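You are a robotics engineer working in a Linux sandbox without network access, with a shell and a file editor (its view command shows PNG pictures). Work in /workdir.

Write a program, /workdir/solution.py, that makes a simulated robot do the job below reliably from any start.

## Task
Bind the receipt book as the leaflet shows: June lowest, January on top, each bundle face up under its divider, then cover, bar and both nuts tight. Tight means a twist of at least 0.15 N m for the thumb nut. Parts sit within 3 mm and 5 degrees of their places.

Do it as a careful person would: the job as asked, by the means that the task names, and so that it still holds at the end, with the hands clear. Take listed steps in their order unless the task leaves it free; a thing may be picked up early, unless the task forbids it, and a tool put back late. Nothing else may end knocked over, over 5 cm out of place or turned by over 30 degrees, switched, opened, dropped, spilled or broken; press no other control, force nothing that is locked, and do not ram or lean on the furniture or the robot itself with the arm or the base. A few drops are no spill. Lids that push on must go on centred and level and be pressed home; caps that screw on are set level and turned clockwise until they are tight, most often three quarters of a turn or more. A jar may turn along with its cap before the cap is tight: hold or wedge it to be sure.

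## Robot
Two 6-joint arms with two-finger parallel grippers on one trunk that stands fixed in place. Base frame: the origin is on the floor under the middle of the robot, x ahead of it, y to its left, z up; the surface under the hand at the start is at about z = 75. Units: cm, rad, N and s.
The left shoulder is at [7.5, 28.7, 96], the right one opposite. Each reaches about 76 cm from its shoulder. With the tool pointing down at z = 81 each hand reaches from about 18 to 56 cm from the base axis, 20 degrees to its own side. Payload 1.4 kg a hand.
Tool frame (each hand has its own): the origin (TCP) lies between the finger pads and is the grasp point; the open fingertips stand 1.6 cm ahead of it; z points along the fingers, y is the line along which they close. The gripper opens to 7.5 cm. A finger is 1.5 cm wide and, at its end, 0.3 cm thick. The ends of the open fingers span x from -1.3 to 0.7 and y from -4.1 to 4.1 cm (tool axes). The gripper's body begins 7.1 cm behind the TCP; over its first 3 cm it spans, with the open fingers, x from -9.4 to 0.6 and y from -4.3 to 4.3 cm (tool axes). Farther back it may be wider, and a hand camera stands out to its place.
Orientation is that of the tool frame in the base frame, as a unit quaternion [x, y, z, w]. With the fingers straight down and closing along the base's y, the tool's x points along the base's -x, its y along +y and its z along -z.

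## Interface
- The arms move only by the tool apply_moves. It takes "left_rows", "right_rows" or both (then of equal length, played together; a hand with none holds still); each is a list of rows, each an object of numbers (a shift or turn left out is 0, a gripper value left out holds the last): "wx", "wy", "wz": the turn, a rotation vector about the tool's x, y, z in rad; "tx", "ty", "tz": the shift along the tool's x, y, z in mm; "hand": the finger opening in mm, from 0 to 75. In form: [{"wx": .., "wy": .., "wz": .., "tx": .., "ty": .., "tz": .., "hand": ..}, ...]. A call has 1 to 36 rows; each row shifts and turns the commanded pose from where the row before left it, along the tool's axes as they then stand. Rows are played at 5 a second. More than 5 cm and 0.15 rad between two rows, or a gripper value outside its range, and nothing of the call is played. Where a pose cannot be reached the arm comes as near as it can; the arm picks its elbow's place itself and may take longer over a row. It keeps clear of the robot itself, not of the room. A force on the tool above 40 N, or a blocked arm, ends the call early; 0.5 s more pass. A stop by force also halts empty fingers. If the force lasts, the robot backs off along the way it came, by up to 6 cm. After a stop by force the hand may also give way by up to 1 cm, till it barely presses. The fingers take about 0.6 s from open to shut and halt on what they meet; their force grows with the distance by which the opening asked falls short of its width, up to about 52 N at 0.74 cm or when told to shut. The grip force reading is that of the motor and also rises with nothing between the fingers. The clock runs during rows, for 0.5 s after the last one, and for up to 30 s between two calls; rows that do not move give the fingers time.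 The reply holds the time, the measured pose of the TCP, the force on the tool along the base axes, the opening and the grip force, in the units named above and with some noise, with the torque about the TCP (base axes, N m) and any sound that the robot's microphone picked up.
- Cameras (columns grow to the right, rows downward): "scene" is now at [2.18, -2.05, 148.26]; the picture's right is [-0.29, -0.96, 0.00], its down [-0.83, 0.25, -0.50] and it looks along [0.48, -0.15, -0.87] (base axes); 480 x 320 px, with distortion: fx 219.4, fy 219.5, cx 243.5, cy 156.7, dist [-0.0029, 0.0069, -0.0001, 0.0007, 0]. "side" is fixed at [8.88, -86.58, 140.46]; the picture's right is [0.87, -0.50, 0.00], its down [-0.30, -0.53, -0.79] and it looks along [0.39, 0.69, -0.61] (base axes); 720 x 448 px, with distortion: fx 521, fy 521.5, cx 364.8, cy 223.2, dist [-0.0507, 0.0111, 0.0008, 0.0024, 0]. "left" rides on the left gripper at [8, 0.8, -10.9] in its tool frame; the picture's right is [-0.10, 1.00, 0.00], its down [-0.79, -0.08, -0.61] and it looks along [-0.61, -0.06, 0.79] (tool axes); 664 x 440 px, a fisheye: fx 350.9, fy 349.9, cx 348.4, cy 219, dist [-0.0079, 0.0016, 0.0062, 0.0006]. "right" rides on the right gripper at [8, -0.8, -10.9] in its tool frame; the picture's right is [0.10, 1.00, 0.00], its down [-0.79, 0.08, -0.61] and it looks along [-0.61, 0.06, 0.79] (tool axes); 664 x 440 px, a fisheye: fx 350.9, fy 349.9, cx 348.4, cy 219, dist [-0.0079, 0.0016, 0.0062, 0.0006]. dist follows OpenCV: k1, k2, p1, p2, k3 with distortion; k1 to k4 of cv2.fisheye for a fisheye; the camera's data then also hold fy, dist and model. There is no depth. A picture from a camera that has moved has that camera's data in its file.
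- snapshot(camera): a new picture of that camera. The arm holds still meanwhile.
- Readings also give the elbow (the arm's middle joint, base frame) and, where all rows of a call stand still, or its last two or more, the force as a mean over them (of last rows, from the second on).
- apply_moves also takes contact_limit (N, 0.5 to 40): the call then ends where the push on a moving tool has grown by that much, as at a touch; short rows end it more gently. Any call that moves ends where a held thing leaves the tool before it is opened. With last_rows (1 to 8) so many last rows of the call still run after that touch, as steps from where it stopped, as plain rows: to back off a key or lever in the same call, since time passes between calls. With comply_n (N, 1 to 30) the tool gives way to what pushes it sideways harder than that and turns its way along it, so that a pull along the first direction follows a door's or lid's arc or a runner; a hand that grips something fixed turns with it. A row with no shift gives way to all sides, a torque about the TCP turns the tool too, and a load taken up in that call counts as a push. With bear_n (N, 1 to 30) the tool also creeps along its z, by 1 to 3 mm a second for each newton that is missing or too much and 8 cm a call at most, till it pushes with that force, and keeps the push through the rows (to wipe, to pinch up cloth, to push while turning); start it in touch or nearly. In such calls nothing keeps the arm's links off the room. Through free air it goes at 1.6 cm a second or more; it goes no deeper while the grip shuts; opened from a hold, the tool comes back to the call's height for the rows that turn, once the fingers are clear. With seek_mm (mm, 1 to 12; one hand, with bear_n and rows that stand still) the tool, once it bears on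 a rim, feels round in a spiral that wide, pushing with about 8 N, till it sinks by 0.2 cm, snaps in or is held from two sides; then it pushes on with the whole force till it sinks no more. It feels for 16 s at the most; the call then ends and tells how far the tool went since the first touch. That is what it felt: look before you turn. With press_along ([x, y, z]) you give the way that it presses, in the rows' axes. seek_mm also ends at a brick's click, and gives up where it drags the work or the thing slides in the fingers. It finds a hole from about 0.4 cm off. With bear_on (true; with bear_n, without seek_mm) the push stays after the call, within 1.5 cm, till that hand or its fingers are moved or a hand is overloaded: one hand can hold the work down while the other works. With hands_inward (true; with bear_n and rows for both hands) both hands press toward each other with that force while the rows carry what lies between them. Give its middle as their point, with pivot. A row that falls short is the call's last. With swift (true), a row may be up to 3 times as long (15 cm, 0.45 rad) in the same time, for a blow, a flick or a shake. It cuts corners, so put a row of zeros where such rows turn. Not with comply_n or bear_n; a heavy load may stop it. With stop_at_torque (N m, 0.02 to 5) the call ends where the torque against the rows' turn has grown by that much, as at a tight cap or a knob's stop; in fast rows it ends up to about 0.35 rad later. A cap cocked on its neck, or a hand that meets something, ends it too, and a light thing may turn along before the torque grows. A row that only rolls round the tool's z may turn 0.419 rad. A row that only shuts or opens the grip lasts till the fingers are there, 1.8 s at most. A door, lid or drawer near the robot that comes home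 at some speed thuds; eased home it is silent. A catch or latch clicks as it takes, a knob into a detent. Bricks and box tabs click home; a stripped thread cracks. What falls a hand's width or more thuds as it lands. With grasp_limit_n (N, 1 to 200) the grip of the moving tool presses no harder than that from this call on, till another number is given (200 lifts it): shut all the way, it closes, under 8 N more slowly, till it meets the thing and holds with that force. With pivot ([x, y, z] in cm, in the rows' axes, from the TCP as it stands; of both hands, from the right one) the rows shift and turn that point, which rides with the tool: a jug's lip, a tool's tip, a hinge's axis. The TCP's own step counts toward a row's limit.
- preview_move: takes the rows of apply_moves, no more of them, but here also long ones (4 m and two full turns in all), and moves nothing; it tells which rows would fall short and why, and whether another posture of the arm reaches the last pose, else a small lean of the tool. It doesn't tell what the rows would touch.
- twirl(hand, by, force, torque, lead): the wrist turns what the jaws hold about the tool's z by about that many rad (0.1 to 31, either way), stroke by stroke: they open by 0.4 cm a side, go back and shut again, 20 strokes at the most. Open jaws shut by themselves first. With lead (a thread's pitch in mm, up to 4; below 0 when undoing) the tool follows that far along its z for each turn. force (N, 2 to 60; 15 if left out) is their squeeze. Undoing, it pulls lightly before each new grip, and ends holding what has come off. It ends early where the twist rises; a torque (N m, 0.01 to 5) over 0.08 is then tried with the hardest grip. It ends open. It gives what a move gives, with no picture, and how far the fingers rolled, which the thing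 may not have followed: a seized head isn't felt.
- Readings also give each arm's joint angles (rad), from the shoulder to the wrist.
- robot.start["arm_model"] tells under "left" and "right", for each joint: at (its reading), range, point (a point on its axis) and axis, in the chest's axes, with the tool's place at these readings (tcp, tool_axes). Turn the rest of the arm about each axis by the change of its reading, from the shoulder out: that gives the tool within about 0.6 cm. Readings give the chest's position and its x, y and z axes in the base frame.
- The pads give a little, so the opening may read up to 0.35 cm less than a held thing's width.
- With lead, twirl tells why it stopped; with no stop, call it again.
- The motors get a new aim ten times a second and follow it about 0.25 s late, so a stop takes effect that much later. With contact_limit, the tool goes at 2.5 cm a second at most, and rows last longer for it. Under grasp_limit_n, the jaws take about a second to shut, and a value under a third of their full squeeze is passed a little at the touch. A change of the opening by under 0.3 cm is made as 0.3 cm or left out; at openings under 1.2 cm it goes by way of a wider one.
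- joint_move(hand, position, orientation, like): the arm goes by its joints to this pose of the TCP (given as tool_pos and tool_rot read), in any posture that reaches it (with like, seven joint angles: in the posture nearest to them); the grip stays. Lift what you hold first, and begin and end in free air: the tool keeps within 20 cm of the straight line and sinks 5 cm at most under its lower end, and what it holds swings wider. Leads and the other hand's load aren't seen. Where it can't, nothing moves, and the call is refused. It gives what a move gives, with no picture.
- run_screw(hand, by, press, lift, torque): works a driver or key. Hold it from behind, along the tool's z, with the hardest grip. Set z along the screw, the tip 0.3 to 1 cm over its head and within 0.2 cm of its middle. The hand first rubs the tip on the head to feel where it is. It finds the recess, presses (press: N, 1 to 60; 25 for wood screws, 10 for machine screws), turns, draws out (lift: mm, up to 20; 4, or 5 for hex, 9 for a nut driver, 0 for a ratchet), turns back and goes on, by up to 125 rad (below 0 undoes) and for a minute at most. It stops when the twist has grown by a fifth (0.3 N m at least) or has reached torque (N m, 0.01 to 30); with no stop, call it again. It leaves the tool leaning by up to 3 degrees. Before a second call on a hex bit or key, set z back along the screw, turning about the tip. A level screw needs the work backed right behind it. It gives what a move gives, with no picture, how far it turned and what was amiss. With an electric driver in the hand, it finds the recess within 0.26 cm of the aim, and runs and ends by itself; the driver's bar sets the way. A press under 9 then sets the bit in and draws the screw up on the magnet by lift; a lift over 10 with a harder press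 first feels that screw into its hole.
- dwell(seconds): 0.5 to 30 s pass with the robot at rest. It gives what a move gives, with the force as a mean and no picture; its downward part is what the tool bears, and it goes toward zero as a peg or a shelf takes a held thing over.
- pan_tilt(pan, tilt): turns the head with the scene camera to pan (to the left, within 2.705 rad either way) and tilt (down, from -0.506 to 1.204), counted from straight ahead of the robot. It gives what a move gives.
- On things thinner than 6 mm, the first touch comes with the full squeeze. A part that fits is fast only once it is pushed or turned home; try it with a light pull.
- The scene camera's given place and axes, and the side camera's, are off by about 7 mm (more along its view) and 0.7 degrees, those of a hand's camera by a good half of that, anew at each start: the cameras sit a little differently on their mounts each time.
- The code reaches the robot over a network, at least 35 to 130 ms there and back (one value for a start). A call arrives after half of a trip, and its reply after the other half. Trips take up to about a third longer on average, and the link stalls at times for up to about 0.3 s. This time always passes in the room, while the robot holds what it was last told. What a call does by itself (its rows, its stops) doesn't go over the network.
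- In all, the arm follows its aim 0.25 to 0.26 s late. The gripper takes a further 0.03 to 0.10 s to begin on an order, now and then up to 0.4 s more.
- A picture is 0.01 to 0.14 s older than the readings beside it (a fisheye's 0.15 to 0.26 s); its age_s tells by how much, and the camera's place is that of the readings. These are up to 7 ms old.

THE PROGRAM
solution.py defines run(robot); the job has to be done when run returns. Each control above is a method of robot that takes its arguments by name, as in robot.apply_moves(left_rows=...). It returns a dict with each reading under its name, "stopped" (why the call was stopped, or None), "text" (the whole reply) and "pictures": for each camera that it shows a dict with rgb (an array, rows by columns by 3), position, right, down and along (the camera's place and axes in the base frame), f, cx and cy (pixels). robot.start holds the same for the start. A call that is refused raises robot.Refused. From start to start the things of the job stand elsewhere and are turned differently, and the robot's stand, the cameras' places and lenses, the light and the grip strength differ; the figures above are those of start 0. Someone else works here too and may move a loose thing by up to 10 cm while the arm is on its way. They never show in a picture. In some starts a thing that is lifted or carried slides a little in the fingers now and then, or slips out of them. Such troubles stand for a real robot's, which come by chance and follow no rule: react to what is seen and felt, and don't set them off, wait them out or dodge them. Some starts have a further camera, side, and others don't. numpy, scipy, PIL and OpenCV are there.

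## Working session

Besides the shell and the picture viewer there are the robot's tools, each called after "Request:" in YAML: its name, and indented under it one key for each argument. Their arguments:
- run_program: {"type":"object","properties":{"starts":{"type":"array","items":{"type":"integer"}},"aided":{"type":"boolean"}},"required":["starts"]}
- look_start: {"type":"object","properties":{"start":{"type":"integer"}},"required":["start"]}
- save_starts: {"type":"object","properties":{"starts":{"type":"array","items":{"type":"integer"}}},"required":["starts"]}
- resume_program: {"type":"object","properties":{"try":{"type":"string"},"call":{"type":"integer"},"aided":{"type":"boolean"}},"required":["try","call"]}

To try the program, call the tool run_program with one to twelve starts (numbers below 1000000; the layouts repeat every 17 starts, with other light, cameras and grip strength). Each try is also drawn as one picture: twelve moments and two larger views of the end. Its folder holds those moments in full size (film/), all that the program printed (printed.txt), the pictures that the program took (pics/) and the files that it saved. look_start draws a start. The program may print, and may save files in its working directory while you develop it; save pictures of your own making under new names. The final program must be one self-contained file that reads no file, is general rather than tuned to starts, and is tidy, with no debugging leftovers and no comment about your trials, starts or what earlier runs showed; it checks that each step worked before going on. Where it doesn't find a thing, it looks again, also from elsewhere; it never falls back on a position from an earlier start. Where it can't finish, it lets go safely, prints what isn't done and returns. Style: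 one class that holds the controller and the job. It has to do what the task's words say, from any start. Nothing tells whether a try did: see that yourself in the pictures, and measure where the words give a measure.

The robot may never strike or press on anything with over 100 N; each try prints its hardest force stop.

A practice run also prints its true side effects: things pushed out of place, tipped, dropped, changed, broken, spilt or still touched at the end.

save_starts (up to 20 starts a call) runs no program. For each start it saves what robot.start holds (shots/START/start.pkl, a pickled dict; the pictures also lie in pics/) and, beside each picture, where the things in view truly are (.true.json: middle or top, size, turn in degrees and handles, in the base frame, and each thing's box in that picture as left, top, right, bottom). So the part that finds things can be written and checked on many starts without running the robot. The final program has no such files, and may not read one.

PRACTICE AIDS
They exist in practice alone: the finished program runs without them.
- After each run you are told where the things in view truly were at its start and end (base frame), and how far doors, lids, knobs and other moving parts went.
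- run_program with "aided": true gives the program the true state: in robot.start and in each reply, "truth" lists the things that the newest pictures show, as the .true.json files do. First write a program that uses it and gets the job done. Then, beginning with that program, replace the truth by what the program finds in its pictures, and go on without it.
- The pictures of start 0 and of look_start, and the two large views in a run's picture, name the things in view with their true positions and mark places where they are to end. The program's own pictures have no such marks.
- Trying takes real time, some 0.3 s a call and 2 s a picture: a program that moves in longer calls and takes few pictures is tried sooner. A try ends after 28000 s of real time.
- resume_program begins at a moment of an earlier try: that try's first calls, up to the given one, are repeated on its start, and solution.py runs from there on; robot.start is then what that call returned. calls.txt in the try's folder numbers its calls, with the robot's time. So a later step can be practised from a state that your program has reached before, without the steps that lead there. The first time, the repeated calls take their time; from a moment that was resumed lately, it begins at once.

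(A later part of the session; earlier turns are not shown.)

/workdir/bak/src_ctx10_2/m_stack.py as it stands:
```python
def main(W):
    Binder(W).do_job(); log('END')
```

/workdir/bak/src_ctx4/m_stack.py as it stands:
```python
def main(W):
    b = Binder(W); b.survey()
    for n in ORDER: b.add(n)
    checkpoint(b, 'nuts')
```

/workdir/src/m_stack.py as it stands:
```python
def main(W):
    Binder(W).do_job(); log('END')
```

View /workdir/v/m141.png

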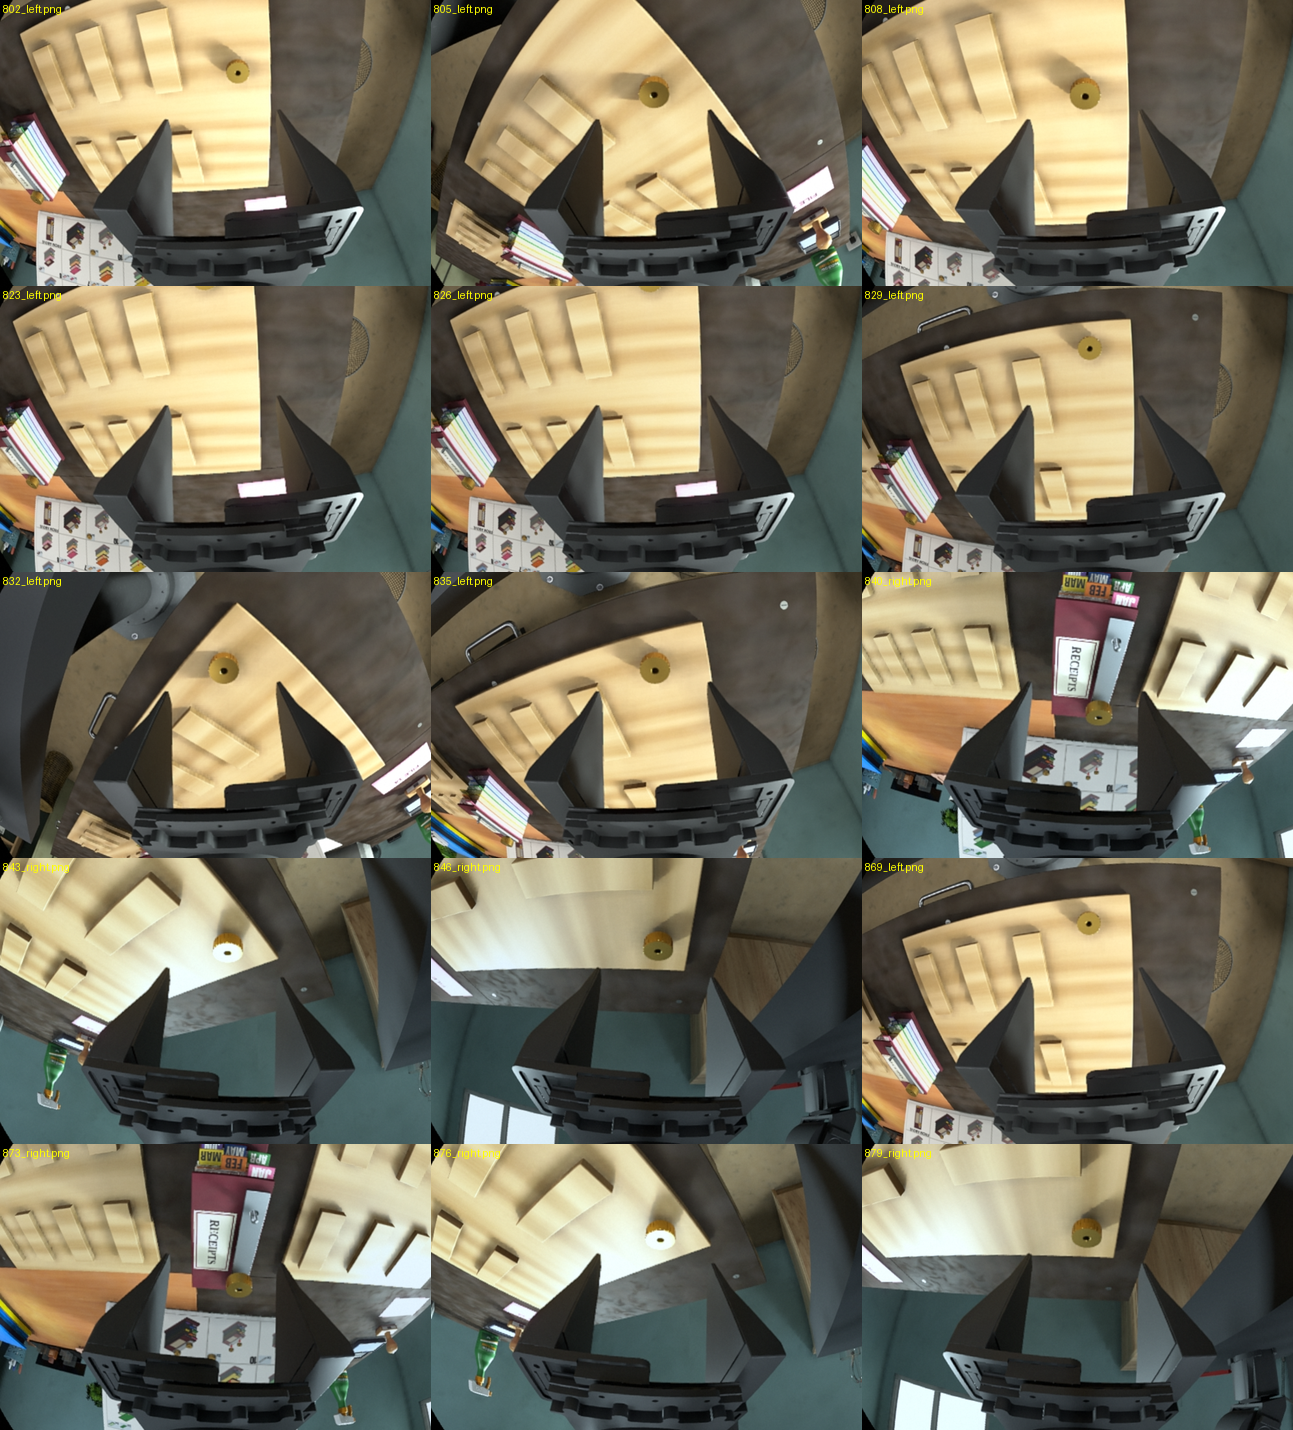

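```bash
cd /workdir; cat src/c_job.py; cat build.sh; cat m_stack.py
```

```text
def make_thing(name, pose=None):
    return Record(name=name, kind=name.split()[-1], pose=pose, origin=pose, lost=pose is None,
                  misses=0, pecks=0, decoys=[])


def has_fallen(thing):
    return thing.kind == "nut" and tilt_of(thing.pose) > 0.1


class Binder:
    """The controller and the job."""

    def __init__(self, robot):
        self.robot = robot
        self.arms = [make_arm(robot.start, side) for side in ("left", "right")]
        self.things = {}
        self.stack = []
        self.done = []
        self.risers = []
        self.book_seen_by = None

    # ------------------------------------------------------------ moving

    def rows_to(self, arm, goals, pace=3.0, spin=0.11, push=(0, 0, 0)):
        """Rows that ease the tool through these true poses, leading each joint by its lag and for the push (N)."""
        poses = [true_pose(arm, arm.aim), *goals]
        legs = np.array([vector_of(inv(a) @ b) for a, b in zip(poses, goals)])
        lengths = np.maximum(norm(legs[:, :3], axis=1) / pace, norm(legs[:, 3:], axis=1) / spin)
        ends = np.r_[0, np.cumsum(lengths + 1e-6)]
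        times = np.linspace(0, 1, int(ends[-1] + 2.7))[1:]
        rows = []
        for place in np.interp(ends[-1] * (times - 0.05 * np.sin(2 * np.pi * times)), ends, np.arange(len(poses))):
            leg = min(int(place), len(goals) - 1)
            angles = solve_angles(arm, between(poses[leg], poses[leg + 1], place - leg), arm.aim, margin=0.04)[0]
            arm.lag, arm.aim = np.clip(arm.lag + 8 * (angles - arm.aim), -LAG, LAG), angles
            before, arm.command = arm.command, read_pose(arm, angles + arm.lag + lead_for(arm, angles, push))
            rows += rows_between(before, arm.command)
        return rows

    def play(self, arm, rows, free=True, **options):
        """Plays the rows and returns why they were stopped, if so. In free air the arm's droop is learnt."""
        for first in range(0, len(rows), 36):
            reply = self.robot.apply_moves(**{arm.side + "_rows": rows[first:first + 36]}, **options)
            upset = reply["stopped"] or any("reach" in key or "short" in key for key in reply)
            if upset:
                break
        angles = np.array(reply[arm.side + "_joint angles"])[JOINTS]
        pose = read_pose(arm, angles)
        pose[:3, 3] = reply[arm.side + "_tool_pos"]
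        angles = solve_angles(arm, pose, angles, read_pose, -0.01)[0]
        arm.angles, arm.gap = angles - PLAY * arm.lag / LAG, reply[arm.side + "_finger_gap"]
        arm.force = np.array(reply[arm.side + "_force"])
        arm.torque = np.array(reply[arm.side + "_ft_torque"])  #D
        if upset:
            arm.command, arm.aim = pose, angles - arm.lag
        elif free:
            arm.aim = arm.aim + 0.6 * (arm.angles - arm.aim)
            arm.command = read_pose(arm, arm.aim + arm.lag)
        return reply["stopped"]

    def move(self, arm, *goals, free=True, **speeds):
        stopped = self.play(arm, self.rows_to(arm, goals, **speeds), free)
        if stopped:
            raise RuntimeError(f"the {arm.side} hand was stopped: {stopped}")
        if arm.holds and arm.gap < SIZE[arm.holds.kind][1] - 0.9:
            raise RuntimeError(f"the {arm.holds.name} slipped out of the fingers")
        if free and norm(arm.force) > 10 and norm((self.tool(arm) - goals[-1])[:3, 3]) > 0.9:
            raise RuntimeError(f"the {arm.side} hand met something")

    def sink(self, arm, goal, drop, within):
        """Comes down to the goal through free air in short steps, each corrected by the readings."""
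        for _ in range(3):
            for height in np.linspace(drop, 0, 4):
                self.move(arm, at(z=height) @ goal, pace=0.6)
            miss = inv(level(goal)) @ level(self.tool(arm))
            if norm(miss[:2, 3]) < within and abs(yaw_of(miss)) < within / 4:
                break

    def travel(self, arm, goal):
        """Goes up, across and down to the goal: over the posts, but low over the trays with a load."""
        start, ways = self.tool(arm), []
        steps = int(apart(start, goal) / 2)
        stations = [between(start, goal, k / max(steps, 1)) for k in range(steps + 1)]
        for leg in zip(stations, stations[1:]):
            places = [inv(self.things["board"].pose) @ at(z=LOW - way[2, 3]) @ way for way in leg if self.things]
            low = places and all(clear_of_book(p, 2.0) and (abs(p[:2, 3]) > [18, 10.5]).any() for p in places)
            for way in leg:
                height = max(LOW if low else CRUISE, 0 if arm.holds else way[2, 3])
                off_plate = min(26, *(end[0, 3] + apart(way, end) for end in (start, goal)))
                ways.append(at(max(0, off_plate - way[0, 3]), 0, height - way[2, 3]) @ way)
        self.move(arm, *ways, goal)

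    def park(self, arm):
        rest = tool_at(26, 34 * arm.sign, 93)
        if apart(self.tool(arm), rest) > 4 or self.tool(arm)[2, 3] < 90:
            self.travel(arm, rest)

    def make_room(self, arm):
        self.park(self.arms[arm is self.arms[0]])

    def arm_near(self, pose):
        return min(self.arms, key=lambda arm: apart(arm.base, pose))

    def tool(self, arm):
        return true_pose(arm, arm.angles)

    def shut(self, arm, force):
        self.play(arm, [{"hand": 0.0}, {}], False, grasp_limit_n=force)

    def open(self, arm, gap=7.5):
        arm.holds = None
        for _ in range(3):
            if abs(arm.gap - gap) > 0.31:
                self.play(arm, [{"hand": 10 * gap}], False)

    # ------------------------------------------------------------ looking

    def look(self, arm):
        self.play(arm, [{}], False)
        view = make_view(self.robot.snapshot(camera=arm.side)["pictures"][arm.side])
        tool = self.tool(arm)
        view.arm, view.angles, view.pose = arm, arm.angles, tool @ camera_mount(arm)
        return without(view, [carry(tool, hull) for hull in gripper_hulls(arm.gap)] + [PLATE])

    def look_from(self, arm, goal, shift=np.eye(4)):
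        """A view from as near to this tool pose as the robot's plate, the book and the arm's reach allow."""
        hidden = max(0.0, 18.0 - (goal @ arm.mount)[0, 3])
        goal = shift @ at(hidden) @ goal @ pitched(0.04 * hidden)
        while not clear_of_book(inv(self.things["board"].pose) @ goal):
            goal = at(z=1.0) @ goal
        self.make_room(arm)
        self.travel(arm, within_reach(arm, goal))
        self.open(arm)
        return self.look(arm)

    def discover(self, view, marks, first):
        """Sightings of the board and of any sheets in the view; new ones join the marks."""
        if first:
            view.pose = upright(view)
        fits = [(kind, best_fit(view, kind, [found.pose], (1.0, 1.0, 1.0, 0.04, 0.04, 0.06)))
                for kind, count in (("board", 3), ("sheet", 16))
                for found in detect(view, kind, looked_at(view, rest_height(kind)), 26, 0.06 * np.arange(-4, 5), count)]
        sightings = []
        for kind, found in sorted((pair for pair in fits if pair[1]), key=lambda pair: -pair[1].quality):
            if (found.seen < 0.65 or found.quality < 0.75 or found.worst < 0.45
                    or any(apart(s.fit.pose, found.pose) < 5 for s in sightings)):
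                continue
            looks = np.array([likeness(view, found.pose, name) for name in (["board"] if kind == "board" else FACES)])
            if looks.max() < (max(0.45, likeness(view, found.pose, "cover")) if kind == "board" else 0.1):
                continue
            known = [m for m in marks if m.kind == kind
                     and apart(m.pose, found.pose) < (7 if np.mean(m.looks, 0).argmax() == looks.argmax() else 3)]
            if not known:
                known = [Record(kind=kind, pose=found.pose, looks=[])]
                marks += known
            known[0].looks.append(looks)
            sightings.append(Record(view=view, thing=known[0], fit=found))
        return sightings

    def survey_poses(self, arm, marks):
        """Views from high up, then from all sides of the back board or, till it is found, of the desk's middle."""
        for y, z, yaw, lean, roll in ((20, 99, 0, 0.05, 0), (10, 96, -0.4, 0.15, -0.1), (24, 96, 0.35, 0.1, 0.1)):
            yield tool_at(28, y * arm.sign, z, yaw * arm.sign, lean, roll * arm.sign)
        for x, y, z, yaw, lean, roll in ((-9, 2, 91, 0, 0.1, 0), (-12, 26, 89, 0, -0.1, 0),
                                         (-2, 30, 88, 0.4, 0.25, 0.15), (4, 16, 87, 0, 0.0, -0.15),
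                                         (-14, 18, 88, -0.6, 0.35, 0), (-7, 2, 89, 0.3, 0.25, 0.2)):
            boards = [m for m in marks if m.kind == "board"]
            middle = max(boards, key=lambda m: len(m.looks)).pose[:2, 3] if boards else (42, 0)
            ahead = max(0, 27 - middle[0] - x)
            yield within_reach(arm, tool_at(middle[0] + x + ahead, middle[1] + y * arm.sign, z,
                                            yaw * arm.sign, lean - ahead / 20, roll * arm.sign))

    def survey(self):
        """Finds the things and, from the same pictures, the errors of both arms and their cameras."""
        marks, views, sightings, fingers = [], [], [], []
        for arm in self.arms[::-1]:
            self.make_room(arm)
            self.open(arm)
            for pose in self.survey_poses(arm, marks):
                self.move(arm, pose)
                views.append(self.look(arm))
                sightings += self.discover(views[-1], marks, sum(s.view.arm is arm for s in sightings) < 3)
                calibrate(self.arms, sightings)
            mean = np.mean([view.rgb for view in views if view.arm is arm], 0).astype(np.uint8)
            view = Record(**{**vars(views[-1]), "rgb": mean, "pose": arm.mount, "clear": np.ones_like(views[-1].clear)})
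            fingers.append(Record(view=view, thing=None, fit=fit(view, "fingers", np.eye(4), [0.4] * 3 + [0.01] * 3,
                                                                 (24, 12, 6, 3, 2))))
        self.name_marks(marks)
        for _ in range(2):
            calibrate(self.arms, sightings + fingers)
            sightings = []
            for view in views:
                view.pose = true_pose(view.arm, view.angles) @ camera_mount(view.arm)
                near = [t for t in self.things.values() if apart(t.pose, looked_at(view, TRAY)) < 22]
                sightings += [Record(view=view, thing=t, fit=locate(view, t.kind, t.pose, 2.0, ROUGH)) for t in near]
            sightings = [s for s in sightings if s.fit]
        calibrate(self.arms, sightings + fingers)
        self.risers = [level(thing.pose, RISER) for thing in self.things.values() if thing.name in FACES]
        self.views = views  #D

    def name_marks(self, marks):
        merged = []
        for mark in sorted(marks, key=lambda m: -len(m.looks)):
            same = [m for m in merged if apart(m.pose, mark.pose) < 4]
            if not same:
                merged.append(mark)
            elif same[0].kind == mark.kind:
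                same[0].looks += mark.looks
        sheets = [m for m in merged if m.kind == "sheet"]
        boards = [m for m in merged if m.kind == "board"]
        if not boards or not sheets:
            raise RuntimeError("the back board and the sheets were not found")
        looks = np.array([np.average(m.looks, 0, np.max(m.looks, 1) ** 6) for m in sheets])
        pairs = [(FACES[n], sheets[k]) for k, n in zip(*linear_sum_assignment(-looks)) if looks[k, n] > 0.3]
        self.looks = looks  #D
        for name, mark in [("board", boards[0])] + pairs:
            self.things[name] = make_thing(name, level(mark.pose, rest_height(name.split()[-1])))
#!/bin/bash
# build.sh final | build.sh main_file   (lines ending in #D are dropped from the final build)
cd /workdir/src
if [ "$1" = final ]; then cat a_core.py b_map.py c_job.py d_job.py | grep -v '#D$' > ../solution.py; else cat a_core.py b_map.py c_job.py d_job.py dev.py hooks.py $1 > ../solution.py; fi
python -m py_compile ../solution.py && wc -l ../solution.pycat: m_stack.py: No such file or directory
```

```bash
cd /workdir; cat src/a_core.py | sed -n 1,330p
```

```text
"""Binds the receipt book: twelve sheets, cover and bar go onto the posts, then both nuts.

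Poses are 4 x 4 matrices, lengths are in cm. A part's frame lies in the middle of its top face,
x along it, y toward its holes; a nut's lies in the middle of its head, z away from its collar.
The book's frame lies on the back board, under the stack's middle.
"""
from contextlib import suppress
from functools import lru_cache
from itertools import combinations, product, takewhile
from types import SimpleNamespace as Record

import cv2
import numpy as np
from numpy.linalg import inv, norm
from scipy.optimize import linear_sum_assignment
from scipy.spatial import ConvexHull
from scipy.spatial.transform import Rotation

MONTHS = ["June", "May", "April", "March", "February", "January"]
FACES = [f"{month} {kind}" for month in MONTHS for kind in ("bundle", "divider")] + ["cover"]
NUTS = ["far nut", "near nut"]
ORDER = FACES + ["bar"] + NUTS
COLOURS = {
    "June bundle": (181, 176, 214), "June divider": (128, 85, 157),
    "May bundle": (179, 205, 230), "May divider": (75, 116, 193),
    "April bundle": (162, 188, 159), "April divider": (90, 168, 95),
    "March bundle": (231, 221, 163), "March divider": (246, 217, 69),
    "February bundle": (213, 182, 141), "February divider": (240, 144, 72),
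    "January bundle": (214, 188, 188), "January divider": (238, 123, 156),
    "cover": (126, 62, 66), "board": (126, 62, 66), "bar": (200, 195, 187),
}
# The months' block letters: width against height, and strokes through points of a 5 by 9 grid.
LETTERS = {
    "A": (0.57, "08 20 48,16 36"), "B": (0.55, "04 34 42 41 30 00 08 38 47 45 34"),
    "E": (0.47, "40 00 08 48,04 44"), "F": (0.46, "40 00 08,04 44"), "J": (0.53, "40 47 38 18 07 05"),
    "M": (0.86, "08 00 10 28 30 40 48"), "N": (0.57, "08 00 48 40"), "P": (0.54, "08 00 30 41 43 34 04"),
    "R": (0.55, "08 00 30 41 43 34 04,34 45 48"), "U": (0.55, "00 07 18 38 47 40"), "Y": (0.52, "00 25 40,25 28"),
}
LABELS = {"board": (-5.0, 5.0, -2.7, 0.3), "cover": (-3.5, 3.5, -2.85, 0.65)}
SIZE = {"sheet": (13.2, 5.8, 0.5), "bundle": (13.2, 5.8, 0.9), "divider": (13.2, 5.8, 0.2),
        "cover": (13.6, 6.0, 0.4), "bar": (12.0, 1.8, 0.4), "board": (15.0, 6.6, 0.7),
        "nut": (2.48, 2.48, 1.0), "brass": (2.48, 2.48, 1.0), "barred": (13.6, 6.0, 0.4)}
DESK, BOOK, TRAY, RISER = 75.0, 75.75, 75.8, 76.7
POSTS = np.array([[-4.0, 1.8], [4.0, 1.8]])
POST_HEIGHT, POST_RADIUS, HOLE_RADIUS = 8.6, 0.24, 0.35
FINGERTIP = 1.5
# The tool's height on its way over the trays, and over the posts.
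LOW, CRUISE = 81.8, 87.3
GRIP_FORCE = {"bundle": 14, "divider": 10, "cover": 14, "bar": 20, "nut": 15}
LEANS = np.radians([12, 8, 16, 4, 20, 0, -5, 24, -10, 28, 32])
# Where round the measured place of the posts a part is tried, one after the other.
PECKS = [(0, 0), (-0.16, 0), (0.18, 0), (-0.3, 0), (-0.05, 0.16), (-0.05, -0.16), (0, 0), (-0.16, 0), (0.32, 0),
         (-0.22, 0.2), (0.18, -0.2), (0.18, 0.2), (-0.22, -0.2), (0, 0.32), (0, -0.32)]
# How far a fitted pose may stray from the expected one (shifts, then turns).
ROUGH = (0.7, 0.7, 0.4, 0.02, 0.02, 0.05)
HELD = (0.6, 0.25, 0.35, 0.05, 0.1, 0.04)
HELD_NUT = (0.12, 0.12, 0.25, 0.005, 0.005, 0.001)
AT_HEIGHT = (0.5, 0.5, 0.01, 0.005, 0.005, 0.001)
LOOSE = (0.7, 0.7, 0.6, 0.15, 0.12, 0.08)
JOINTS = [0, 1, 3, 4, 5, 6]
UP = np.array([0.0, 0.0, 1.0])

# An arm's errors: joint offsets, sag of shoulder and elbow, its own mount, its camera's mount.
ERROR_MEAN = np.r_[np.zeros(6), 0.005, 0.005, np.zeros(12)]
ERROR_SPREAD = np.r_[[0.02] * 3, [0.06] * 3, 0.005, 0.005, [1.0] * 3, [0.015] * 3, [0.35] * 3, [0.006] * 3]
# How far each link trails its command, and the part of that which the readings miss (rad).
LAG = np.array([4.0, 2.5, 2.0, 2.0, 3.5, 4.0]) * 1e-3
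PLAY = np.array([2.0, 0.0, 0.0, 0.0, 0.8, 0.8]) * 1e-3
# The joints' stiffness (N cm a rad).
STIFFNESS = np.array([9000, 10000, 7000, 1100, 1100, 900])
# The plate that carries the arms.
PLATE = np.array([(x, y, z) for x in (5.0, 15.5) for y in (-45.0, 45.0) for z in (80.0, 85.0)])


# ---------------------------------------------------------------- poses and kinematics

def pose_of(vector):
    """The pose with this shift and rotation vector; also for many at once."""
    vector = np.asarray(vector, float)
    pose = np.zeros(vector.shape[:-1] + (4, 4))
    turn = Rotation.from_rotvec(vector[..., 3:].reshape(-1, 3)).as_matrix()
    pose[..., :3, :3] = turn.reshape(vector.shape[:-1] + (3, 3))
    pose[..., :3, 3], pose[..., 3, 3] = vector[..., :3], 1
    return pose


def vector_of(pose):
    turn = Rotation.from_matrix(pose[..., :3, :3].reshape(-1, 3, 3)).as_rotvec()
    return np.concatenate([pose[..., :3, 3], turn.reshape(pose.shape[:-2] + (3,))], -1)


def at(x=0.0, y=0.0, z=0.0, yaw=0.0):
    c, s = np.cos(yaw), np.sin(yaw)
    return np.array([[c, -s, 0, x], [s, c, 0, y], [0, 0, 1, z], [0, 0, 0, 1.0]])


def pitched(angle):
    return pose_of([0, 0, 0, 0, angle, 0])


def rolled(angle):
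    return pose_of([0, 0, 0, angle, 0, 0])


def tool_at(x=0.0, y=0.0, z=0.0, yaw=0.0, lean=0.0, roll=0.0):
    """A tool pose with the fingers down, their tips leaning forward by lean."""
    tilt = np.eye(4)
    tilt[:3, :3] = Rotation.from_euler("YX", [np.pi - lean, roll]).as_matrix()
    return at(x, y, z, yaw) @ tilt


def overhead(x, y):
    """A tool pose from which the hand's camera sees all round this place on the desk."""
    return tool_at(x, y, TRAY, lean=min(0.3, (x - 33) / 50)) @ at(z=-13.5)


def carry(pose, points):
    return np.asarray(points) @ pose[:3, :3].T + pose[:3, 3]


def yaw_of(pose):
    return np.arctan2(-pose[0, 1], pose[1, 1])


def tilt_of(pose):
    return np.arccos(np.clip(pose[2, 2], -1, 1))


def lean_of(grip):
    return np.arctan2(-grip[2, 0], -grip[2, 2])


def apart(a, b):
    return norm(a[:2, 3] - b[:2, 3])


def level(pose, z=None):
    return at(pose[0, 3], pose[1, 3], pose[2, 3] if z is None else z, yaw_of(pose))


def between(a, b, share):
    pose = a @ pose_of(np.r_[0, 0, 0, share * vector_of(inv(a) @ b)[3:]])
    pose[:3, 3] = a[:3, 3] + share * (b[:3, 3] - a[:3, 3])
    return pose


def frame(axes, position):
    pose = np.eye(4)
    pose[:3, :3], pose[:3, 3] = Rotation.from_matrix(np.transpose(axes)).as_matrix(), position
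    return pose


def make_arm(start, side):
    model, chest = start["arm_model"][side], frame(start["chest axes"], start["chest position"])
    points = carry(chest, np.array(model["point"])[JOINTS])
    axes = np.array(model["axis"])[JOINTS] @ chest[:3, :3].T
    screws = np.zeros((6, 4, 4))
    for screw, point, axis in zip(screws, points, axes / norm(axes, axis=1)[:, None]):
        screw[:3, :3], screw[:3, 3] = np.cross(np.eye(3), axis), np.cross(point, axis)
    home, picture = chest @ frame(model["tool_axes"], model["tcp"]), start["pictures"][side]
    camera = frame([picture["right"], picture["down"], picture["along"]], picture["position"])
    angles = np.array(model["at"])[JOINTS]
    return Record(side=side, sign=1 if side == "left" else -1, screws=screws, home=home, zero=angles,
                  limits=np.array(model["range"])[JOINTS], base=at(*points[0]), mount=inv(home) @ camera,
                  errors=ERROR_MEAN.copy(), angles=angles, aim=angles, command=home,
                  lag=np.zeros(6), trim=np.array([-0.04, 0.0]), gap=7.5, holds=None, grip=None)


def read_pose(arm, angles):
    """The tool's pose as the robot reckons it from its joints."""
    turn = (angles - arm.zero)[..., None, None]
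    steps = np.eye(4) + np.sin(turn) * arm.screws + (1 - np.cos(turn)) * (arm.screws @ arm.screws)
    pose = arm.home
    for joint in range(5, -1, -1):
        pose = steps[..., joint, :, :] @ pose
    return pose


def true_pose(arm, angles, errors=None):
    """The tool's pose with the arm's errors taken into account."""
    errors = arm.errors if errors is None else errors
    forearm = angles[..., 1] + angles[..., 2]
    elbow_load = 5.1 * np.sin(forearm - 0.24) + 1.6 * np.sin(forearm + angles[..., 3])
    actual = angles + errors[..., :6]
    actual[..., 1] += errors[..., 6] * (elbow_load + 8.5 * np.sin(angles[..., 1]))
    actual[..., 2] += errors[..., 7] * elbow_load
    return arm.base @ pose_of(errors[..., 8:14]) @ inv(arm.base) @ read_pose(arm, actual)


def lead_for(arm, angles, force):
    """How far the joints' commands must lie beyond these angles for the tool to push with this force."""
    places = read_pose(arm, angles + 1e-4 * np.eye(7, 6, -1))[:, :3, 3]
    return (places[1:] - places[0]) / 1e-4 @ force / STIFFNESS


def camera_mount(arm, errors=None):
    return arm.mount @ pose_of((arm.errors if errors is None else errors)[..., 14:])


def bearing(arm, pose):
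    return np.arctan2(*(pose - arm.base)[1::-1, 3])


def solve_angles(arm, goal, angles=None, forward=true_pose, margin=0.05):
    """Joint angles within the limits that come nearest to the goal, and by how much they miss."""
    if angles is None:
        angles = np.array([bearing(arm, goal), 0.6, 1.6, 0.8, 1.57, -yaw_of(at(yaw=-bearing(arm, goal)) @ goal)])
    low, high = arm.limits[:, 0] + margin * np.array([1, 1, 10, 1, 1, 1]), arm.limits[:, 1] - margin
    scale = np.array([1, 1, 1, 20, 20, 20])
    for _ in range(25):
        misses = vector_of(inv(goal) @ forward(arm, angles + 1e-4 * np.eye(7, 6, -1))) * scale
        slope = (misses[1:] - misses[0]) / 1e-4
        step = -np.linalg.solve(slope @ slope.T + 0.1 * np.eye(6), slope @ misses[0])
        angles = np.clip(angles + step * 0.3 / max(0.3, abs(step).max()), low, high)
        if norm(misses[0]) < 0.02:
            break
    return angles, norm(misses[0])


def reaches(arm, *goals):
    """Whether the arm gets to all these poses with hand and camera clear of the robot's plate and its own foot."""
    for goal in goals:
        angles, miss = solve_angles(arm, goal, margin=0.06)
        for tool, room in ((read_pose(arm, angles), 0.0), (goal, 0.7)):
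            camera, wrist = tool @ arm.mount, tool @ at(-4.4)
            over_plate = camera[0, 3] + room < 19.3 and camera[2, 3] + room < 86.9 or wrist[0, 3] + room < 24.2
            if miss > 0.02 or over_plate or apart(camera, arm.base) + room < 10:
                return False
    return True


def within_reach(arm, goal):
    """The goal, drawn toward the middle of the arm's workspace as far as that is needed."""
    middle = tool_at(34, 24 * arm.sign, goal[2, 3], lean=0.4)
    poses = (between(goal, middle, share) for share in np.linspace(0, 1, 21))
    return next((pose for pose in poses if reaches(arm, pose)), middle)


def turning_range(arm, nut, grip):
    """The widest stretch of turns about a nut's axis over which the arm keeps this grip with reach to spare."""
    stretches = [[]]
    for turn in 0.15 * np.arange(-10, 11):
        if reaches(arm, nut @ at(1.0, yaw=turn) @ grip):
            stretches[-1].append(turn)
        else:
            stretches.append([])
    widest = max(stretches, key=len) or [0.0]
    return widest[0], widest[-1]


def rows_between(a, b, limits=(4.8, 0.145)):
    whole = vector_of(inv(a) @ b)
    count = int(max(norm(whole[:3]) / limits[0], norm(whole[3:]) / limits[1])) + 1
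    poses = [between(a, b, k / count) for k in range(count + 1)]
    steps = [vector_of(inv(p) @ q) * [10, 10, 10, 1, 1, 1] for p, q in zip(poses, poses[1:])]
    return [dict(zip(("tx", "ty", "tz", "wx", "wy", "wz"), step.tolist())) for step in steps]


# ---------------------------------------------------------------- what things look like

def line(a, b, spacing=0.4):
    """Points along an edge, each followed by the edge's direction."""
    a, b = np.array(a, float), np.array(b, float)
    count = max(2, int(norm(b - a) / spacing))
    shares = (np.arange(count)[:, None] + 0.5) / count
    return np.c_[a + shares * (b - a), np.tile((b - a) / norm(b - a), (count, 1))]


def arc(x, y, z, radius, start=0.0, sweep=2 * np.pi, count=12):
    turn = start + sweep * (np.arange(count) + 0.5) / count
    c, s = np.cos(turn), np.sin(turn)
    return np.c_[x + radius * c, y + radius * s, z + 0 * c, np.sign(sweep) * np.c_[-s, c, 0 * c]]


def rectangle(x0, x1, y0, y1, z=0.0):
    ends = [(x0, y0, z), (x1, y0, z), (x1, y1, z), (x0, y1, z)]
    return [line(ends[i - 1], ends[i]) for i in range(4)]


def corners(kind):
    length, width, height = SIZE[kind]
    middle = -0.6 if kind == "board" else 0.0
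    return np.array([(middle + x * length / 2, y * width / 2, z)
                     for z in (0, -height) for x, y in ((-1, -1), (1, -1), (1, 1), (-1, 1))])


def nut_edges(eye):
    radius, front, rise = SIZE["nut"][0] / 2, np.arctan2(eye[1], eye[0]), eye[2] / norm(eye)
    way, flank = np.copysign(1, rise), radius * np.array([-np.sin(front), np.cos(front), 0])
    groups = [arc(0, 0, -0.62 * way, radius - 0.02, front - 1.2 * way, 2.4 * way, 10),
              np.vstack([line(k * (flank - 0.6 * UP), k * (flank + 0.6 * UP), 0.25) for k in (1, -1)])]
    if abs(rise) > 0.25:
        groups += [arc(0, 0, 0.6 * way, radius, front + (k + 0.5) * np.pi / 2, way * np.pi / 2, 8) for k in range(4)]
        groups += [arc(0, 0, 0.6 if rise > 0 else -1, 0.295, 0, -2 * way * np.pi)]
    else:
        groups += [arc(0, 0, 0.6 * way, radius, front + 1.2 * way, -2.4 * way, 10)]
    if rise < 0.25:
        groups += [arc(0, 0, -1, 0.7, 0, -2 * np.pi)]
    return [("side", group) for group in groups]


def edges(kind, eye):
    """The edges of a thing that show from the eye, in named groups, in the thing's frame."""
    if kind == "fingers":
        inner = [(0.59, 0, 1.5), (-0.46, 0, 1.5), (-1.7, 0, 0.16), (-2.63, 0, -1.3), (-4.07, 0, -3.6)]
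        outer = [(0.59, 0, 1.5), (0.59, 0.26, 1.5), (0.7, 0.67, -1.33), (0.76, 1.56, -3.6)]
        paths = [(np.array(path) + [0, 3.75, 0]) * [1, side, 1] for path in (inner, outer) for side in (1, -1)]
        return [("side", np.vstack([line(a, b, 0.2) for a, b in zip(path, path[1:])])) for path in paths]
    if kind == "nut":
        return nut_edges(eye)
    if kind == "posts":
        groups = []
        for x, y in POSTS:
            tip = np.array([x, y, POST_HEIGHT - POST_RADIUS])
            sight = (eye - tip) / norm(eye - tip)
            right = np.cross(UP, sight) / norm(sight[:2])
            plane = np.array([right, np.cross(sight, right), sight])
            cap = arc(0, 0, 0, POST_RADIUS, 0, np.pi, 8)
            a, b = tip + POST_RADIUS * right, tip - POST_RADIUS * right
            groups.append(("tip", np.vstack([np.c_[tip + cap[:, :3] @ plane, cap[:, 3:] @ plane],
                                             line(a - 1.2 * UP, a, 0.2), line(b, b - 1.2 * UP, 0.2)])))
            groups.append(("shank", np.vstack([line(a - 8 * UP, a - 1.4 * UP), line(b - 1.4 * UP, b - 8 * UP)])))
        return groups
    if kind == "barred":
        cover, bar = edges("cover", UP), rectangle(-5.5, 3.5, 0.9, 2.7, SIZE["bar"][2])
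        return cover[:3] + cover[-1:] + [("side", np.vstack(bar[1::2]))]
    box = corners(kind)
    (x0, y0, bottom), (x1, y1, _) = box.min(0), box.max(0)
    groups = [("side", side) for side in rectangle(x0, x1, y0, y1)]
    if kind != "sheet":
```

```bash
cd /workdir; cat > solution.py <<'E'
def run(robot):
    print(robot.start["text"])
    r = robot.apply_moves(right_rows=[{}]); print(r["text"])
    robot.snapshot(camera="right"); robot.snapshot(camera="scene")
    try: robot.snapshot(camera="side")
    except Exception as e: print(e)
    print(robot.preview_move(right_rows=[{"tz":5},{"tz":10},{"tz":10}])["text"])
E
cat src/m_stack.py; cat src/hooks.py | head -80
```

```text
def main(W):
    Binder(W).do_job(); log('END')
def _book(s, r, arm, view):
    if r:
        f, p = s.dbg; log('   book', arm.side, 'top q %.2f w %.2f posts q %.2f w %.2f' % (f.quality, f.worst, p.quality, p.worst), 'top-in-book', show(inv(p.pose) @ f.pose), '|', show(p.pose))
        EV.append(dict(ev='book', n=W.n, pose=view.pose, book=p.pose, top=f.pose, tool=s.tool(arm), gap=arm.gap, side=arm.side, stack=[t.name for t in s.stack], truth=dict(W.truth)))
    else: log('   book NOT SEEN')
hook('see_book', _book)
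hook('inspect', lambda s, r, arm, t, *g: log('   inspect', r, show(inv(s.was) @ t.pose), *(('q %.2f tilt %.0f z %.2f' % (s.dbg.quality, np.degrees(tilt_of(t.pose)), t.pose[2, 3]), rawnut()) if r and t.kind == 'nut' else ())), lambda s, arm, t, *g: setattr(s, 'was', t.pose))
hook('shut', lambda s, r, arm, f: log('   shut', arm.gap, W.last[arm.side + '_grasp_force']))
hook('pick', None, lambda s, arm, t, g: setattr(s, 'g0', g))
def rawnut(): return [(q['centre'], q['yaw'], q['tilt']) for q in W.rec[-1][2].get('truth', []) if 'nut' in q['name']]
def _held(s, view, arm, *a, **k):
    log('   held', show(s.g0 @ inv(arm.grip)), 'gap', arm.gap, 'q %.2f w %.2f' % (s.dbg.quality, s.dbg.worst))
    EV.append(dict(ev='held', n=W.n, pose=view.pose, name=arm.holds.name, tool=s.tool(arm), grip=arm.grip, g0=s.g0, gap=arm.gap, side=arm.side, truth=dict(W.truth)))
hook('look_at_held', _held)
hook('search', lambda s, r, t, *a: log('   searched', t.name, show(t.pose)))
hook('add', None, lambda s, n: checkpoint(s, n))
def _note(s, arm, tag, x=0, y=0):
    t = arm.holds; seat = on_posts(t, POST_HEIGHT)
    est = inv(s.things['board'].pose @ seat) @ s.tool(arm) @ inv(arm.grip); tr = ''
    if tag == 'hover' and W.truth:
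        v = s.look(arm); k = 'nut' if t.kind == 'nut' else t.name
        if k in W.truth: tr = 'true ' + show(inv(W.truth['board'] @ seat) @ W.truth[k])
        EV.append(dict(ev='hover', n=W.n, pose=v.pose, name=t.name, tool=s.tool(arm), grip=arm.grip, gap=arm.gap, side=arm.side, est=est, truth=dict(W.truth)))
    else: EV.append(dict(ev=tag, n=W.n, name=t.name, est=est))
    log('   ' + tag, '(%.2f %.2f)' % (x, y), show(est), 'F', arm.force, tr)
Binder.note = _note
def _note2(s, arm, nut, grip, tag):
    raw = ''
    s.count = getattr(s, 'count', 0) + (tag == 'turned')
    if tag == 'turned' and W.truth and (s.count % 3 == 1 or W.last.get('stopped') or s.done[-1:] == ['near nut']):
        W.snapshot(camera=arm.side)
        raw = [(q['centre'], q['yaw'], q['tilt']) for q in W.rec[-1][2].get('truth', []) if 'nut' in q['name'] or 'bar' in q['name']]
    log('   ' + tag, show(inv(nut.pose) @ s.tool(arm) @ inv(grip)), arm.force, arm.torque, arm.gap, raw)
Binder.note2 = _note2
hook('tighten', None, lambda s, n, **k: checkpoint(s, 'tighten'))
```

Request:
resume_program:
  try: "031_start141"
  call: 1048

```text
start 141: the program ran to its end; ended at 1504 s after 5 calls; force stops 0; side effects: none; picture: runs/033_start141/film.png
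truly, at the start (base frame, cm): posted back board middle [45.5, -17.0, 79.7], turned -90.0 degrees; purple receipt bundle middle [33.4, 4.0, 77.1], turned -90.0 degrees; purple divider middle [49.6, -38.3, 76.8], turned -90.0 degrees; blue receipt bundle middle [49.8, -4.4, 77.1], turned -90.0 degrees; blue divider middle [33.2, -29.9, 76.8], turned -90.0 degrees; green receipt bundle middle [33.4, 12.4, 77.1], turned -90.0 degrees; green divider middle [49.6, -46.7, 76.8], turned -90.0 degrees; yellow receipt bundle middle [49.8, 12.4, 77.1], turned -90.0 degrees; yellow divider middle [33.2, -46.7, 76.8], turned -90.0 degrees; orange receipt bundle middle [33.4, -4.4, 77.1], turned -90.0 degrees; orange divider middle [49.6, -29.9, 76.8], turned -90.0 degrees; pink receipt bundle middle [49.8, 4.0, 77.1], turned -90.0 degrees; pink divider middle [33.2, -38.3, 76.8], turned -90.0 degrees; book cover middle [50.2, -55.1, 76.9], turned -90.0 degrees; press bar middle [33.8, -55.1, 76.9], turned -90.0 degrees; thumb nut middle [36.7, 20.8, 76.6], turned -90.0 degrees
truly, at the end (base frame, cm): posted back board middle [45.4, -17.0, 79.7], turned -92.0 degrees; purple receipt bundle middle [45.8, -17.0, 76.2], turned -92.0 degrees; purple divider middle [45.2, -17.0, 76.8], turned -92.0 degrees; blue receipt bundle middle [45.8, -17.0, 77.3], turned -92.0 degrees; blue divider middle [45.3, -16.9, 77.8], turned -92.0 degrees; green receipt bundle middle [45.9, -16.9, 78.4], turned -92.0 degrees; green divider middle [45.4, -16.9, 78.9], turned -92.0 degrees; yellow receipt bundle middle [45.9, -17.0, 79.4], turned -92.0 degrees; yellow divider middle [45.2, -16.9, 80.0], turned -92.0 degrees; orange receipt bundle middle [46.0, -17.0, 80.5], turned -92.0 degrees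; orange divider middle [45.3, -17.0, 81.1], turned -92.0 degrees; pink receipt bundle middle [45.9, -16.9, 81.6], turned -92.0 degrees; pink divider middle [45.4, -17.0, 82.2], turned -92.0 degrees; book cover middle [45.9, -17.0, 82.4], turned -92.0 degrees; press bar middle [46.0, -15.1, 82.8], turned -92.0 degrees; thumb nut middle [28.0, 19.9, 76.6], turned -93.0 degrees
time_s: 1502.4
left_tool_pos: [27.87, 33.73, 93.14]
left_tool_rot: [-0.016, 0.999, -0.024, 0.031]
left_force: [-0.1, 0.1, -0.5]
left_ft_torque: [0.02, -0.01, 0.01]
left_finger_gap: 7.43
left_grasp_force: 0.0
left_joint angles: [-0.182, -0.056, 0.0, 2.066, 1.079, 1.515, -0.148]
left_elbow: [6.5, 30.1, 122.41]
right_tool_pos: [26.95, 20.97, 82.35]
right_tool_rot: [-0.607, 0.768, 0.118, 0.165]
right_force: [0.3, 0.2, 0.1]
right_ft_torque: [0.03, 0.01, 0.04]
right_finger_gap: 4.16
right_grasp_force: 0.0
right_joint angles: [1.18, 1.03, 0.0, 0.918, 0.787, 1.527, -0.148]
right_elbow: [15.41, -7.19, 109.6]
right hand out of reach, approached as far as the arm can: row 1 (row 1: the arm would meet the other arm; short by 0.3 cm and 0.017 rad)
right joints allow a turn about the tool's z of: [2.269, 0.0]
chest position: [-0.02, -0.0, 95.98]
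chest axes: [[1.0, 0.0, 0.0], [0.0, 1.0, 0.0], [0.0, 0.0, 1.0]]
head pan, tilt: [-0.342, 1.187]
time_s: 1503.2
left_tool_pos: [27.87, 33.73, 93.14]
left_tool_rot: [-0.016, 0.999, -0.024, 0.031]
left_force: [-0.4, -0.4, -0.4]
left_mean force: [0.23, 0.06, -0.24]
left_ft_torque: [0.01, 0.0, 0.02]
left_finger_gap: 7.43
left_grasp_force: 0.1
left_joint angles: [-0.182, -0.056, 0.0, 2.066, 1.079, 1.515, -0.148]
left_elbow: [6.5, 30.1, 122.41]
right_tool_pos: [26.95, 20.97, 82.35]
right_tool_rot: [-0.607, 0.768, 0.118, 0.165]
right_force: [-0.1, -0.2, -0.4]
right_mean force: [0.01, 0.02, -0.12]
right_ft_torque: [0.01, 0.01, 0.04]
right_finger_gap: 4.16
right_grasp_force: 0.1
right_joint angles: [1.18, 1.03, 0.0, 0.918, 0.787, 1.527, -0.148]
right_elbow: [15.41, -7.19, 109.6]
right joints allow a turn about the tool's z of: [2.269, 0.0]
chest position: [-0.02, -0.0, 95.98]
chest axes: [[1.0, 0.0, 0.0], [0.0, 1.0, 0.0], [0.0, 0.0, 1.0]]
head pan, tilt: [-0.342, 1.187]
right hand would fall short: row 1, 2, 3 (row 1: the arm would meet the other arm; short by 0.5 cm and 0.0 rad; no clear posture reaches the last pose from here; it does with the tool turned by [0.227, 0.122, 0.07] rad about the base axes)
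```

```bash
cd /workdir; ./build.sh final; cmp solution.py bak/final_029.py && echo restored; cat tools/u4.py; cat tools/ev.py | head -40; ls /tmp/u4_old.txt; grep -l "meet the other" runs/*/printed.txt runs/*/calls.txt 2>/dev/null | head; ls runs/031_start136 runs/02[0-6]_start1* | head -30
```

```text
1576 ../solution.py
restored
from ev import *
import time
from multiprocessing import Pool
def one(s):
    st=pickle.load(open(sorted(glob.glob('/workdir/runs/011_start7/state/*'))[0],'rb')); F=Fake('/workdir/runs/011_start7')
    import json
    T={}
    for f in glob.glob('/workdir/shots/%d/pics/*.true.json'%s):
        d=json.load(open(f)); T.update(conv(d if isinstance(d,list) else d.get('things',d)))
    b=Binder(F); out=[]; t0=time.time()
    for n in ['board']+ORDER:
        k=n.split()[-1]; P=T.get('nut' if k=='nut' else n)
        if n=='near nut' or P is None: P=level(T['board']@at(11,38),76.8)
        b.things[n]=make_thing(n,P)
    b.risers=[level(b.things[n].pose,RISER) for n in FACES]
    for n in ORDER:
        t=b.things[n]; k=t.kind
        while 1:
            try: arm,g,spot=b.plan(t)
            except TypeError: out.append('XX '); break
            sh=(g@at(z=FINGERTIP))[0,3]
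            out.append('%s%.0f%s%s'%(arm.side[0],np.degrees(np.arcsin(g[0,2])),"'" if abs(sh)>.1 else '',('>' if spot[2,3]-SIZE[k][2]>76 else '_') if spot is not None else ' '))
            t.pose=spot if spot is not None else b.things['board'].pose
            if spot is None: break
        if k=='nut':
            arm,g,a,e=b.way_to_turn(T['board']@on_posts(t,7.6)); out.append('(%s%.0f %.1f %.1f) '%(arm.side[0],np.degrees(lean_of(g)),a,e))
    return '%2d %s %.0fs'%(s,''.join(out),time.time()-t0)
for r in Pool(2).map(one,(0,1,2,3,5,7,8,9,11,13,16)): print(r)
import sys; sys.path.insert(0,'/workdir/tools')
from replay import *
G=code(); globals().update({k:v for k,v in G.items() if not k.startswith('__') and k not in('log','run')})
def events(run):
    F=Fake('/workdir/runs/'+run); EV=pickle.load(open(F.run+'/ev.pkl','rb'))
    for e in EV:
        if 'pose' in e:
            i=max(k for k in F.files if k<e['n']); (c,p),=F.rec[i][2]['pictures'].items()
            v=make_view(dict(p,rgb=cv2.imread(F.files[i])[...,::-1].copy())); v.pose=e['pose']; e['file']=F.files[i]
            e['view']=without(v,[carry(e['tool'],h) for h in gripper_hulls(e['gap'])]+[PLATE])
        yield e
import re
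_F={}
def view_at(run,n):
    """view of the last snapshot at or before call n"""
    if run not in _F:
        F=Fake('/workdir/runs/'+run); _F[run]=F,pickle.load(open(sorted(glob.glob(F.run+'/state/*'))[-1],'rb'))
    F,st=_F[run]; i=max(k for k in F.files if k<n); (c,p),=F.rec[i][2]['pictures'].items(); arm=st['arms'][c=='right']; e=F.rec[i-1][2]
    a=np.array(e[c+'_joint angles'])[JOINTS]; P=read_pose(arm,a); P[:3,3]=e[c+'_tool_pos']; a=solve_angles(arm,P,a,read_pose,-.01)[0]
    v=make_view(dict(p,rgb=cv2.imread(F.files[i])[...,::-1].copy())); T=true_pose(arm,a); v.pose=T@camera_mount(arm); v.tool=T; v.arm=arm; v.angles=a; v.truth=conv(F.rec[i][2].get('truth',[])); v.gap=e[c+'_finger_gap']
    return without(v,[carry(T,h) for h in gripper_hulls(v.gap)]+[PLATE])
def lines(run,pat): return [(int(re.match(r'\[(\d+)',l).group(1)),l.strip()) for l in open('/workdir/runs/%s/log.txt'%run) if re.search(pat,l) and l[0]=='[']
/tmp/u4_old.txt
runs/033_start141/printed.txt
runs/020_start1:
calls.txt
ev.pkl
film.png
log.txt
printed.txt
rec.pkl
solution.py
state

runs/020_start11:
calls.txt
ev.pkl
film.png
log.txt
printed.txt
rec.pkl
solution.py
state

runs/020_start13:
calls.txt
ev.pkl
film.png
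log.txt
printed.txt
rec.pkl
solution.py
state
```

```bash
cd /workdir; cat tools/ends.py; python tools/ends.py 031; cat src/dev.py | head -90
```

```text
import sys,glob,os,json
from PIL import Image, ImageDraw
run=sys.argv[1]
ds=sorted(glob.glob(f'/workdir/runs/{run}_start*'),key=lambda d:int(d.split('start')[-1]))
W=Image.new('RGB',(4*380,((len(ds)+3)//4)*380))
for k,d in enumerate(ds):
    ps=sorted(glob.glob(d+'/pics/*.png'),key=lambda p:int(os.path.basename(p).split('_')[0]))
    i=Image.open(ps[-1]).convert('RGB').crop((160,10,540,390))
    ImageDraw.Draw(i).text((3,3),d.split('_')[-1]+' '+os.path.basename(ps[-1]),fill=(255,255,0))
    W.paste(i,(380*(k%4),380*(k//4)))
W.save('/workdir/v/ends.png')


# ======================= development wrapper =======================
import pickle, os, sys, traceback, time
np.set_printoptions(linewidth=200, suppress=True, precision=2)
COL = dict(purple='June', blue='May', green='April', yellow='March', orange='February', pink='January')
def conv(ts):
    out = {}
    for t in ts:
        n = t['name']; k = [k for k in ('bundle', 'divider', 'cover', 'bar', 'board', 'nut') if k in n]
        if not k or 'centre' not in t: continue
        k = k[0]; name = (COL[n.split()[0]] + ' ' + k) if k in ('bundle', 'divider') else k
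        P = at(t['centre'][0], t['centre'][1], 75.7 if k == 'board' else t['foot_top_z'][1], np.radians(t.get('yaw', -90) + 90))
        out[name] = P @ at(0.6 if k == 'divider' else 0.55) if k in ('divider', 'board') else P @ at(z=-.6 * (k == 'nut'))
    return out
LOG = None; EV = []
def log(*a):
    global LOG
    if LOG is None: LOG = open('log.txt', 'w')
    print('[%d %.0f]' % (W.n, W.t), *a, file=LOG, flush=True)
class Wrap:
    def __init__(s, r):
        s.r = r; s.start = r.start; s.Refused = r.Refused; s.n = 0; s.t = 0; s.rec = []; s.truth = conv(r.start.get('truth', [])); s.last = r.start
    def __getattr__(s, k):
        f = getattr(s.r, k)
        def call(**kw):
            if s.t > globals().get("LIMIT", 2700): raise SystemError('watchdog')
            d = f(**kw); s.n += 1; s.t = d.get('time_s', s.t); s.truth.update(conv(d.get('truth', [])))
            e = {a: b for a, b in d.items() if a not in ('pictures', 'text') and (a != 'truth' or k == 'snapshot')}
            if k != 'apply_moves' or d['stopped']: e['text'] = d['text'][:1500]
            e['pictures'] = {c: {a: b for a, b in p.items() if a != 'rgb'} for c, p in d.get('pictures', {}).items()}
            s.rec.append((k, kw, e))
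            if 'left_tool_pos' in d: s.last = d
            odd = [(a, d[a]) for a in d if a not in s.start and a not in ('truth', 'every row is in reach', 'taken') and 'mean' not in a and 'allow a turn' not in a]
            if d.get('stopped') or odd: log('  !', k, d.get('stopped'), str(odd)[:300])
            return d
        return call
def err(name, P):
    if name not in W.truth: return ''
    v = vector_of(inv(W.truth[name]) @ P); return 'err ' + show(v)
def show(v):
    v = vector_of(v) if np.ndim(v) == 2 else v
    return '%.1f,%.1f,%.1fmm %.1f,%.1f,%.1fdeg' % (*(v[:3] * 10), *np.degrees(v[3:]))
def hook(name, after=None, before=None):
    f = getattr(Binder, name)
    def g(s, *a, **k):
        if before: before(s, *a, **k)
        r = f(s, *a, **k)
        if after: after(s, r, *a, **k)
        return r
    setattr(Binder, name, g)
def checkpoint(s, tag):
    os.makedirs('state', exist_ok=True)
    pickle.dump({k: v for k, v in vars(s).items() if k not in ('robot', 'views')}, open('state/%04d_%s.pkl' % (W.n, tag.replace(' ', '_')), 'wb'))
def surveyed(s, r):
    for a in s.arms: log(a.side, 'errors/spread', (a.errors - ERROR_MEAN) / ERROR_SPREAD)
    log('missing', [n for n in ORDER if n not in s.things])
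    if 'board' in W.truth:
        G = W.truth['board'] @ inv(s.things['board'].pose)
        log('gauge', err('board', s.things['board'].pose), 'wrong', [(n, err(n, G @ t.pose)) for n, t in s.things.items() if n in W.truth and t.pose is not None and apart(G @ t.pose, W.truth[n]) > .4])
    checkpoint(s, 'survey')
hook('survey', surveyed)
def resumed(W, f):
    b = Binder.__new__(Binder); vars(b).update(pickle.load(open(f, 'rb'))); b.robot = W; return b
def run(robot):
    global W
    W = Wrap(robot)
    try:
        main(W)
    except Exception:
        log(traceback.format_exc()); print(traceback.format_exc().splitlines()[-1])
    pickle.dump(EV, open('ev.pkl', 'wb'))
    pickle.dump(({k: ({c: {a: b for a, b in p.items() if a != 'rgb'} for c, p in v.items()} if k == 'pictures' else v) for k, v in robot.start.items()}, W.rec), open('rec.pkl', 'wb'))
```

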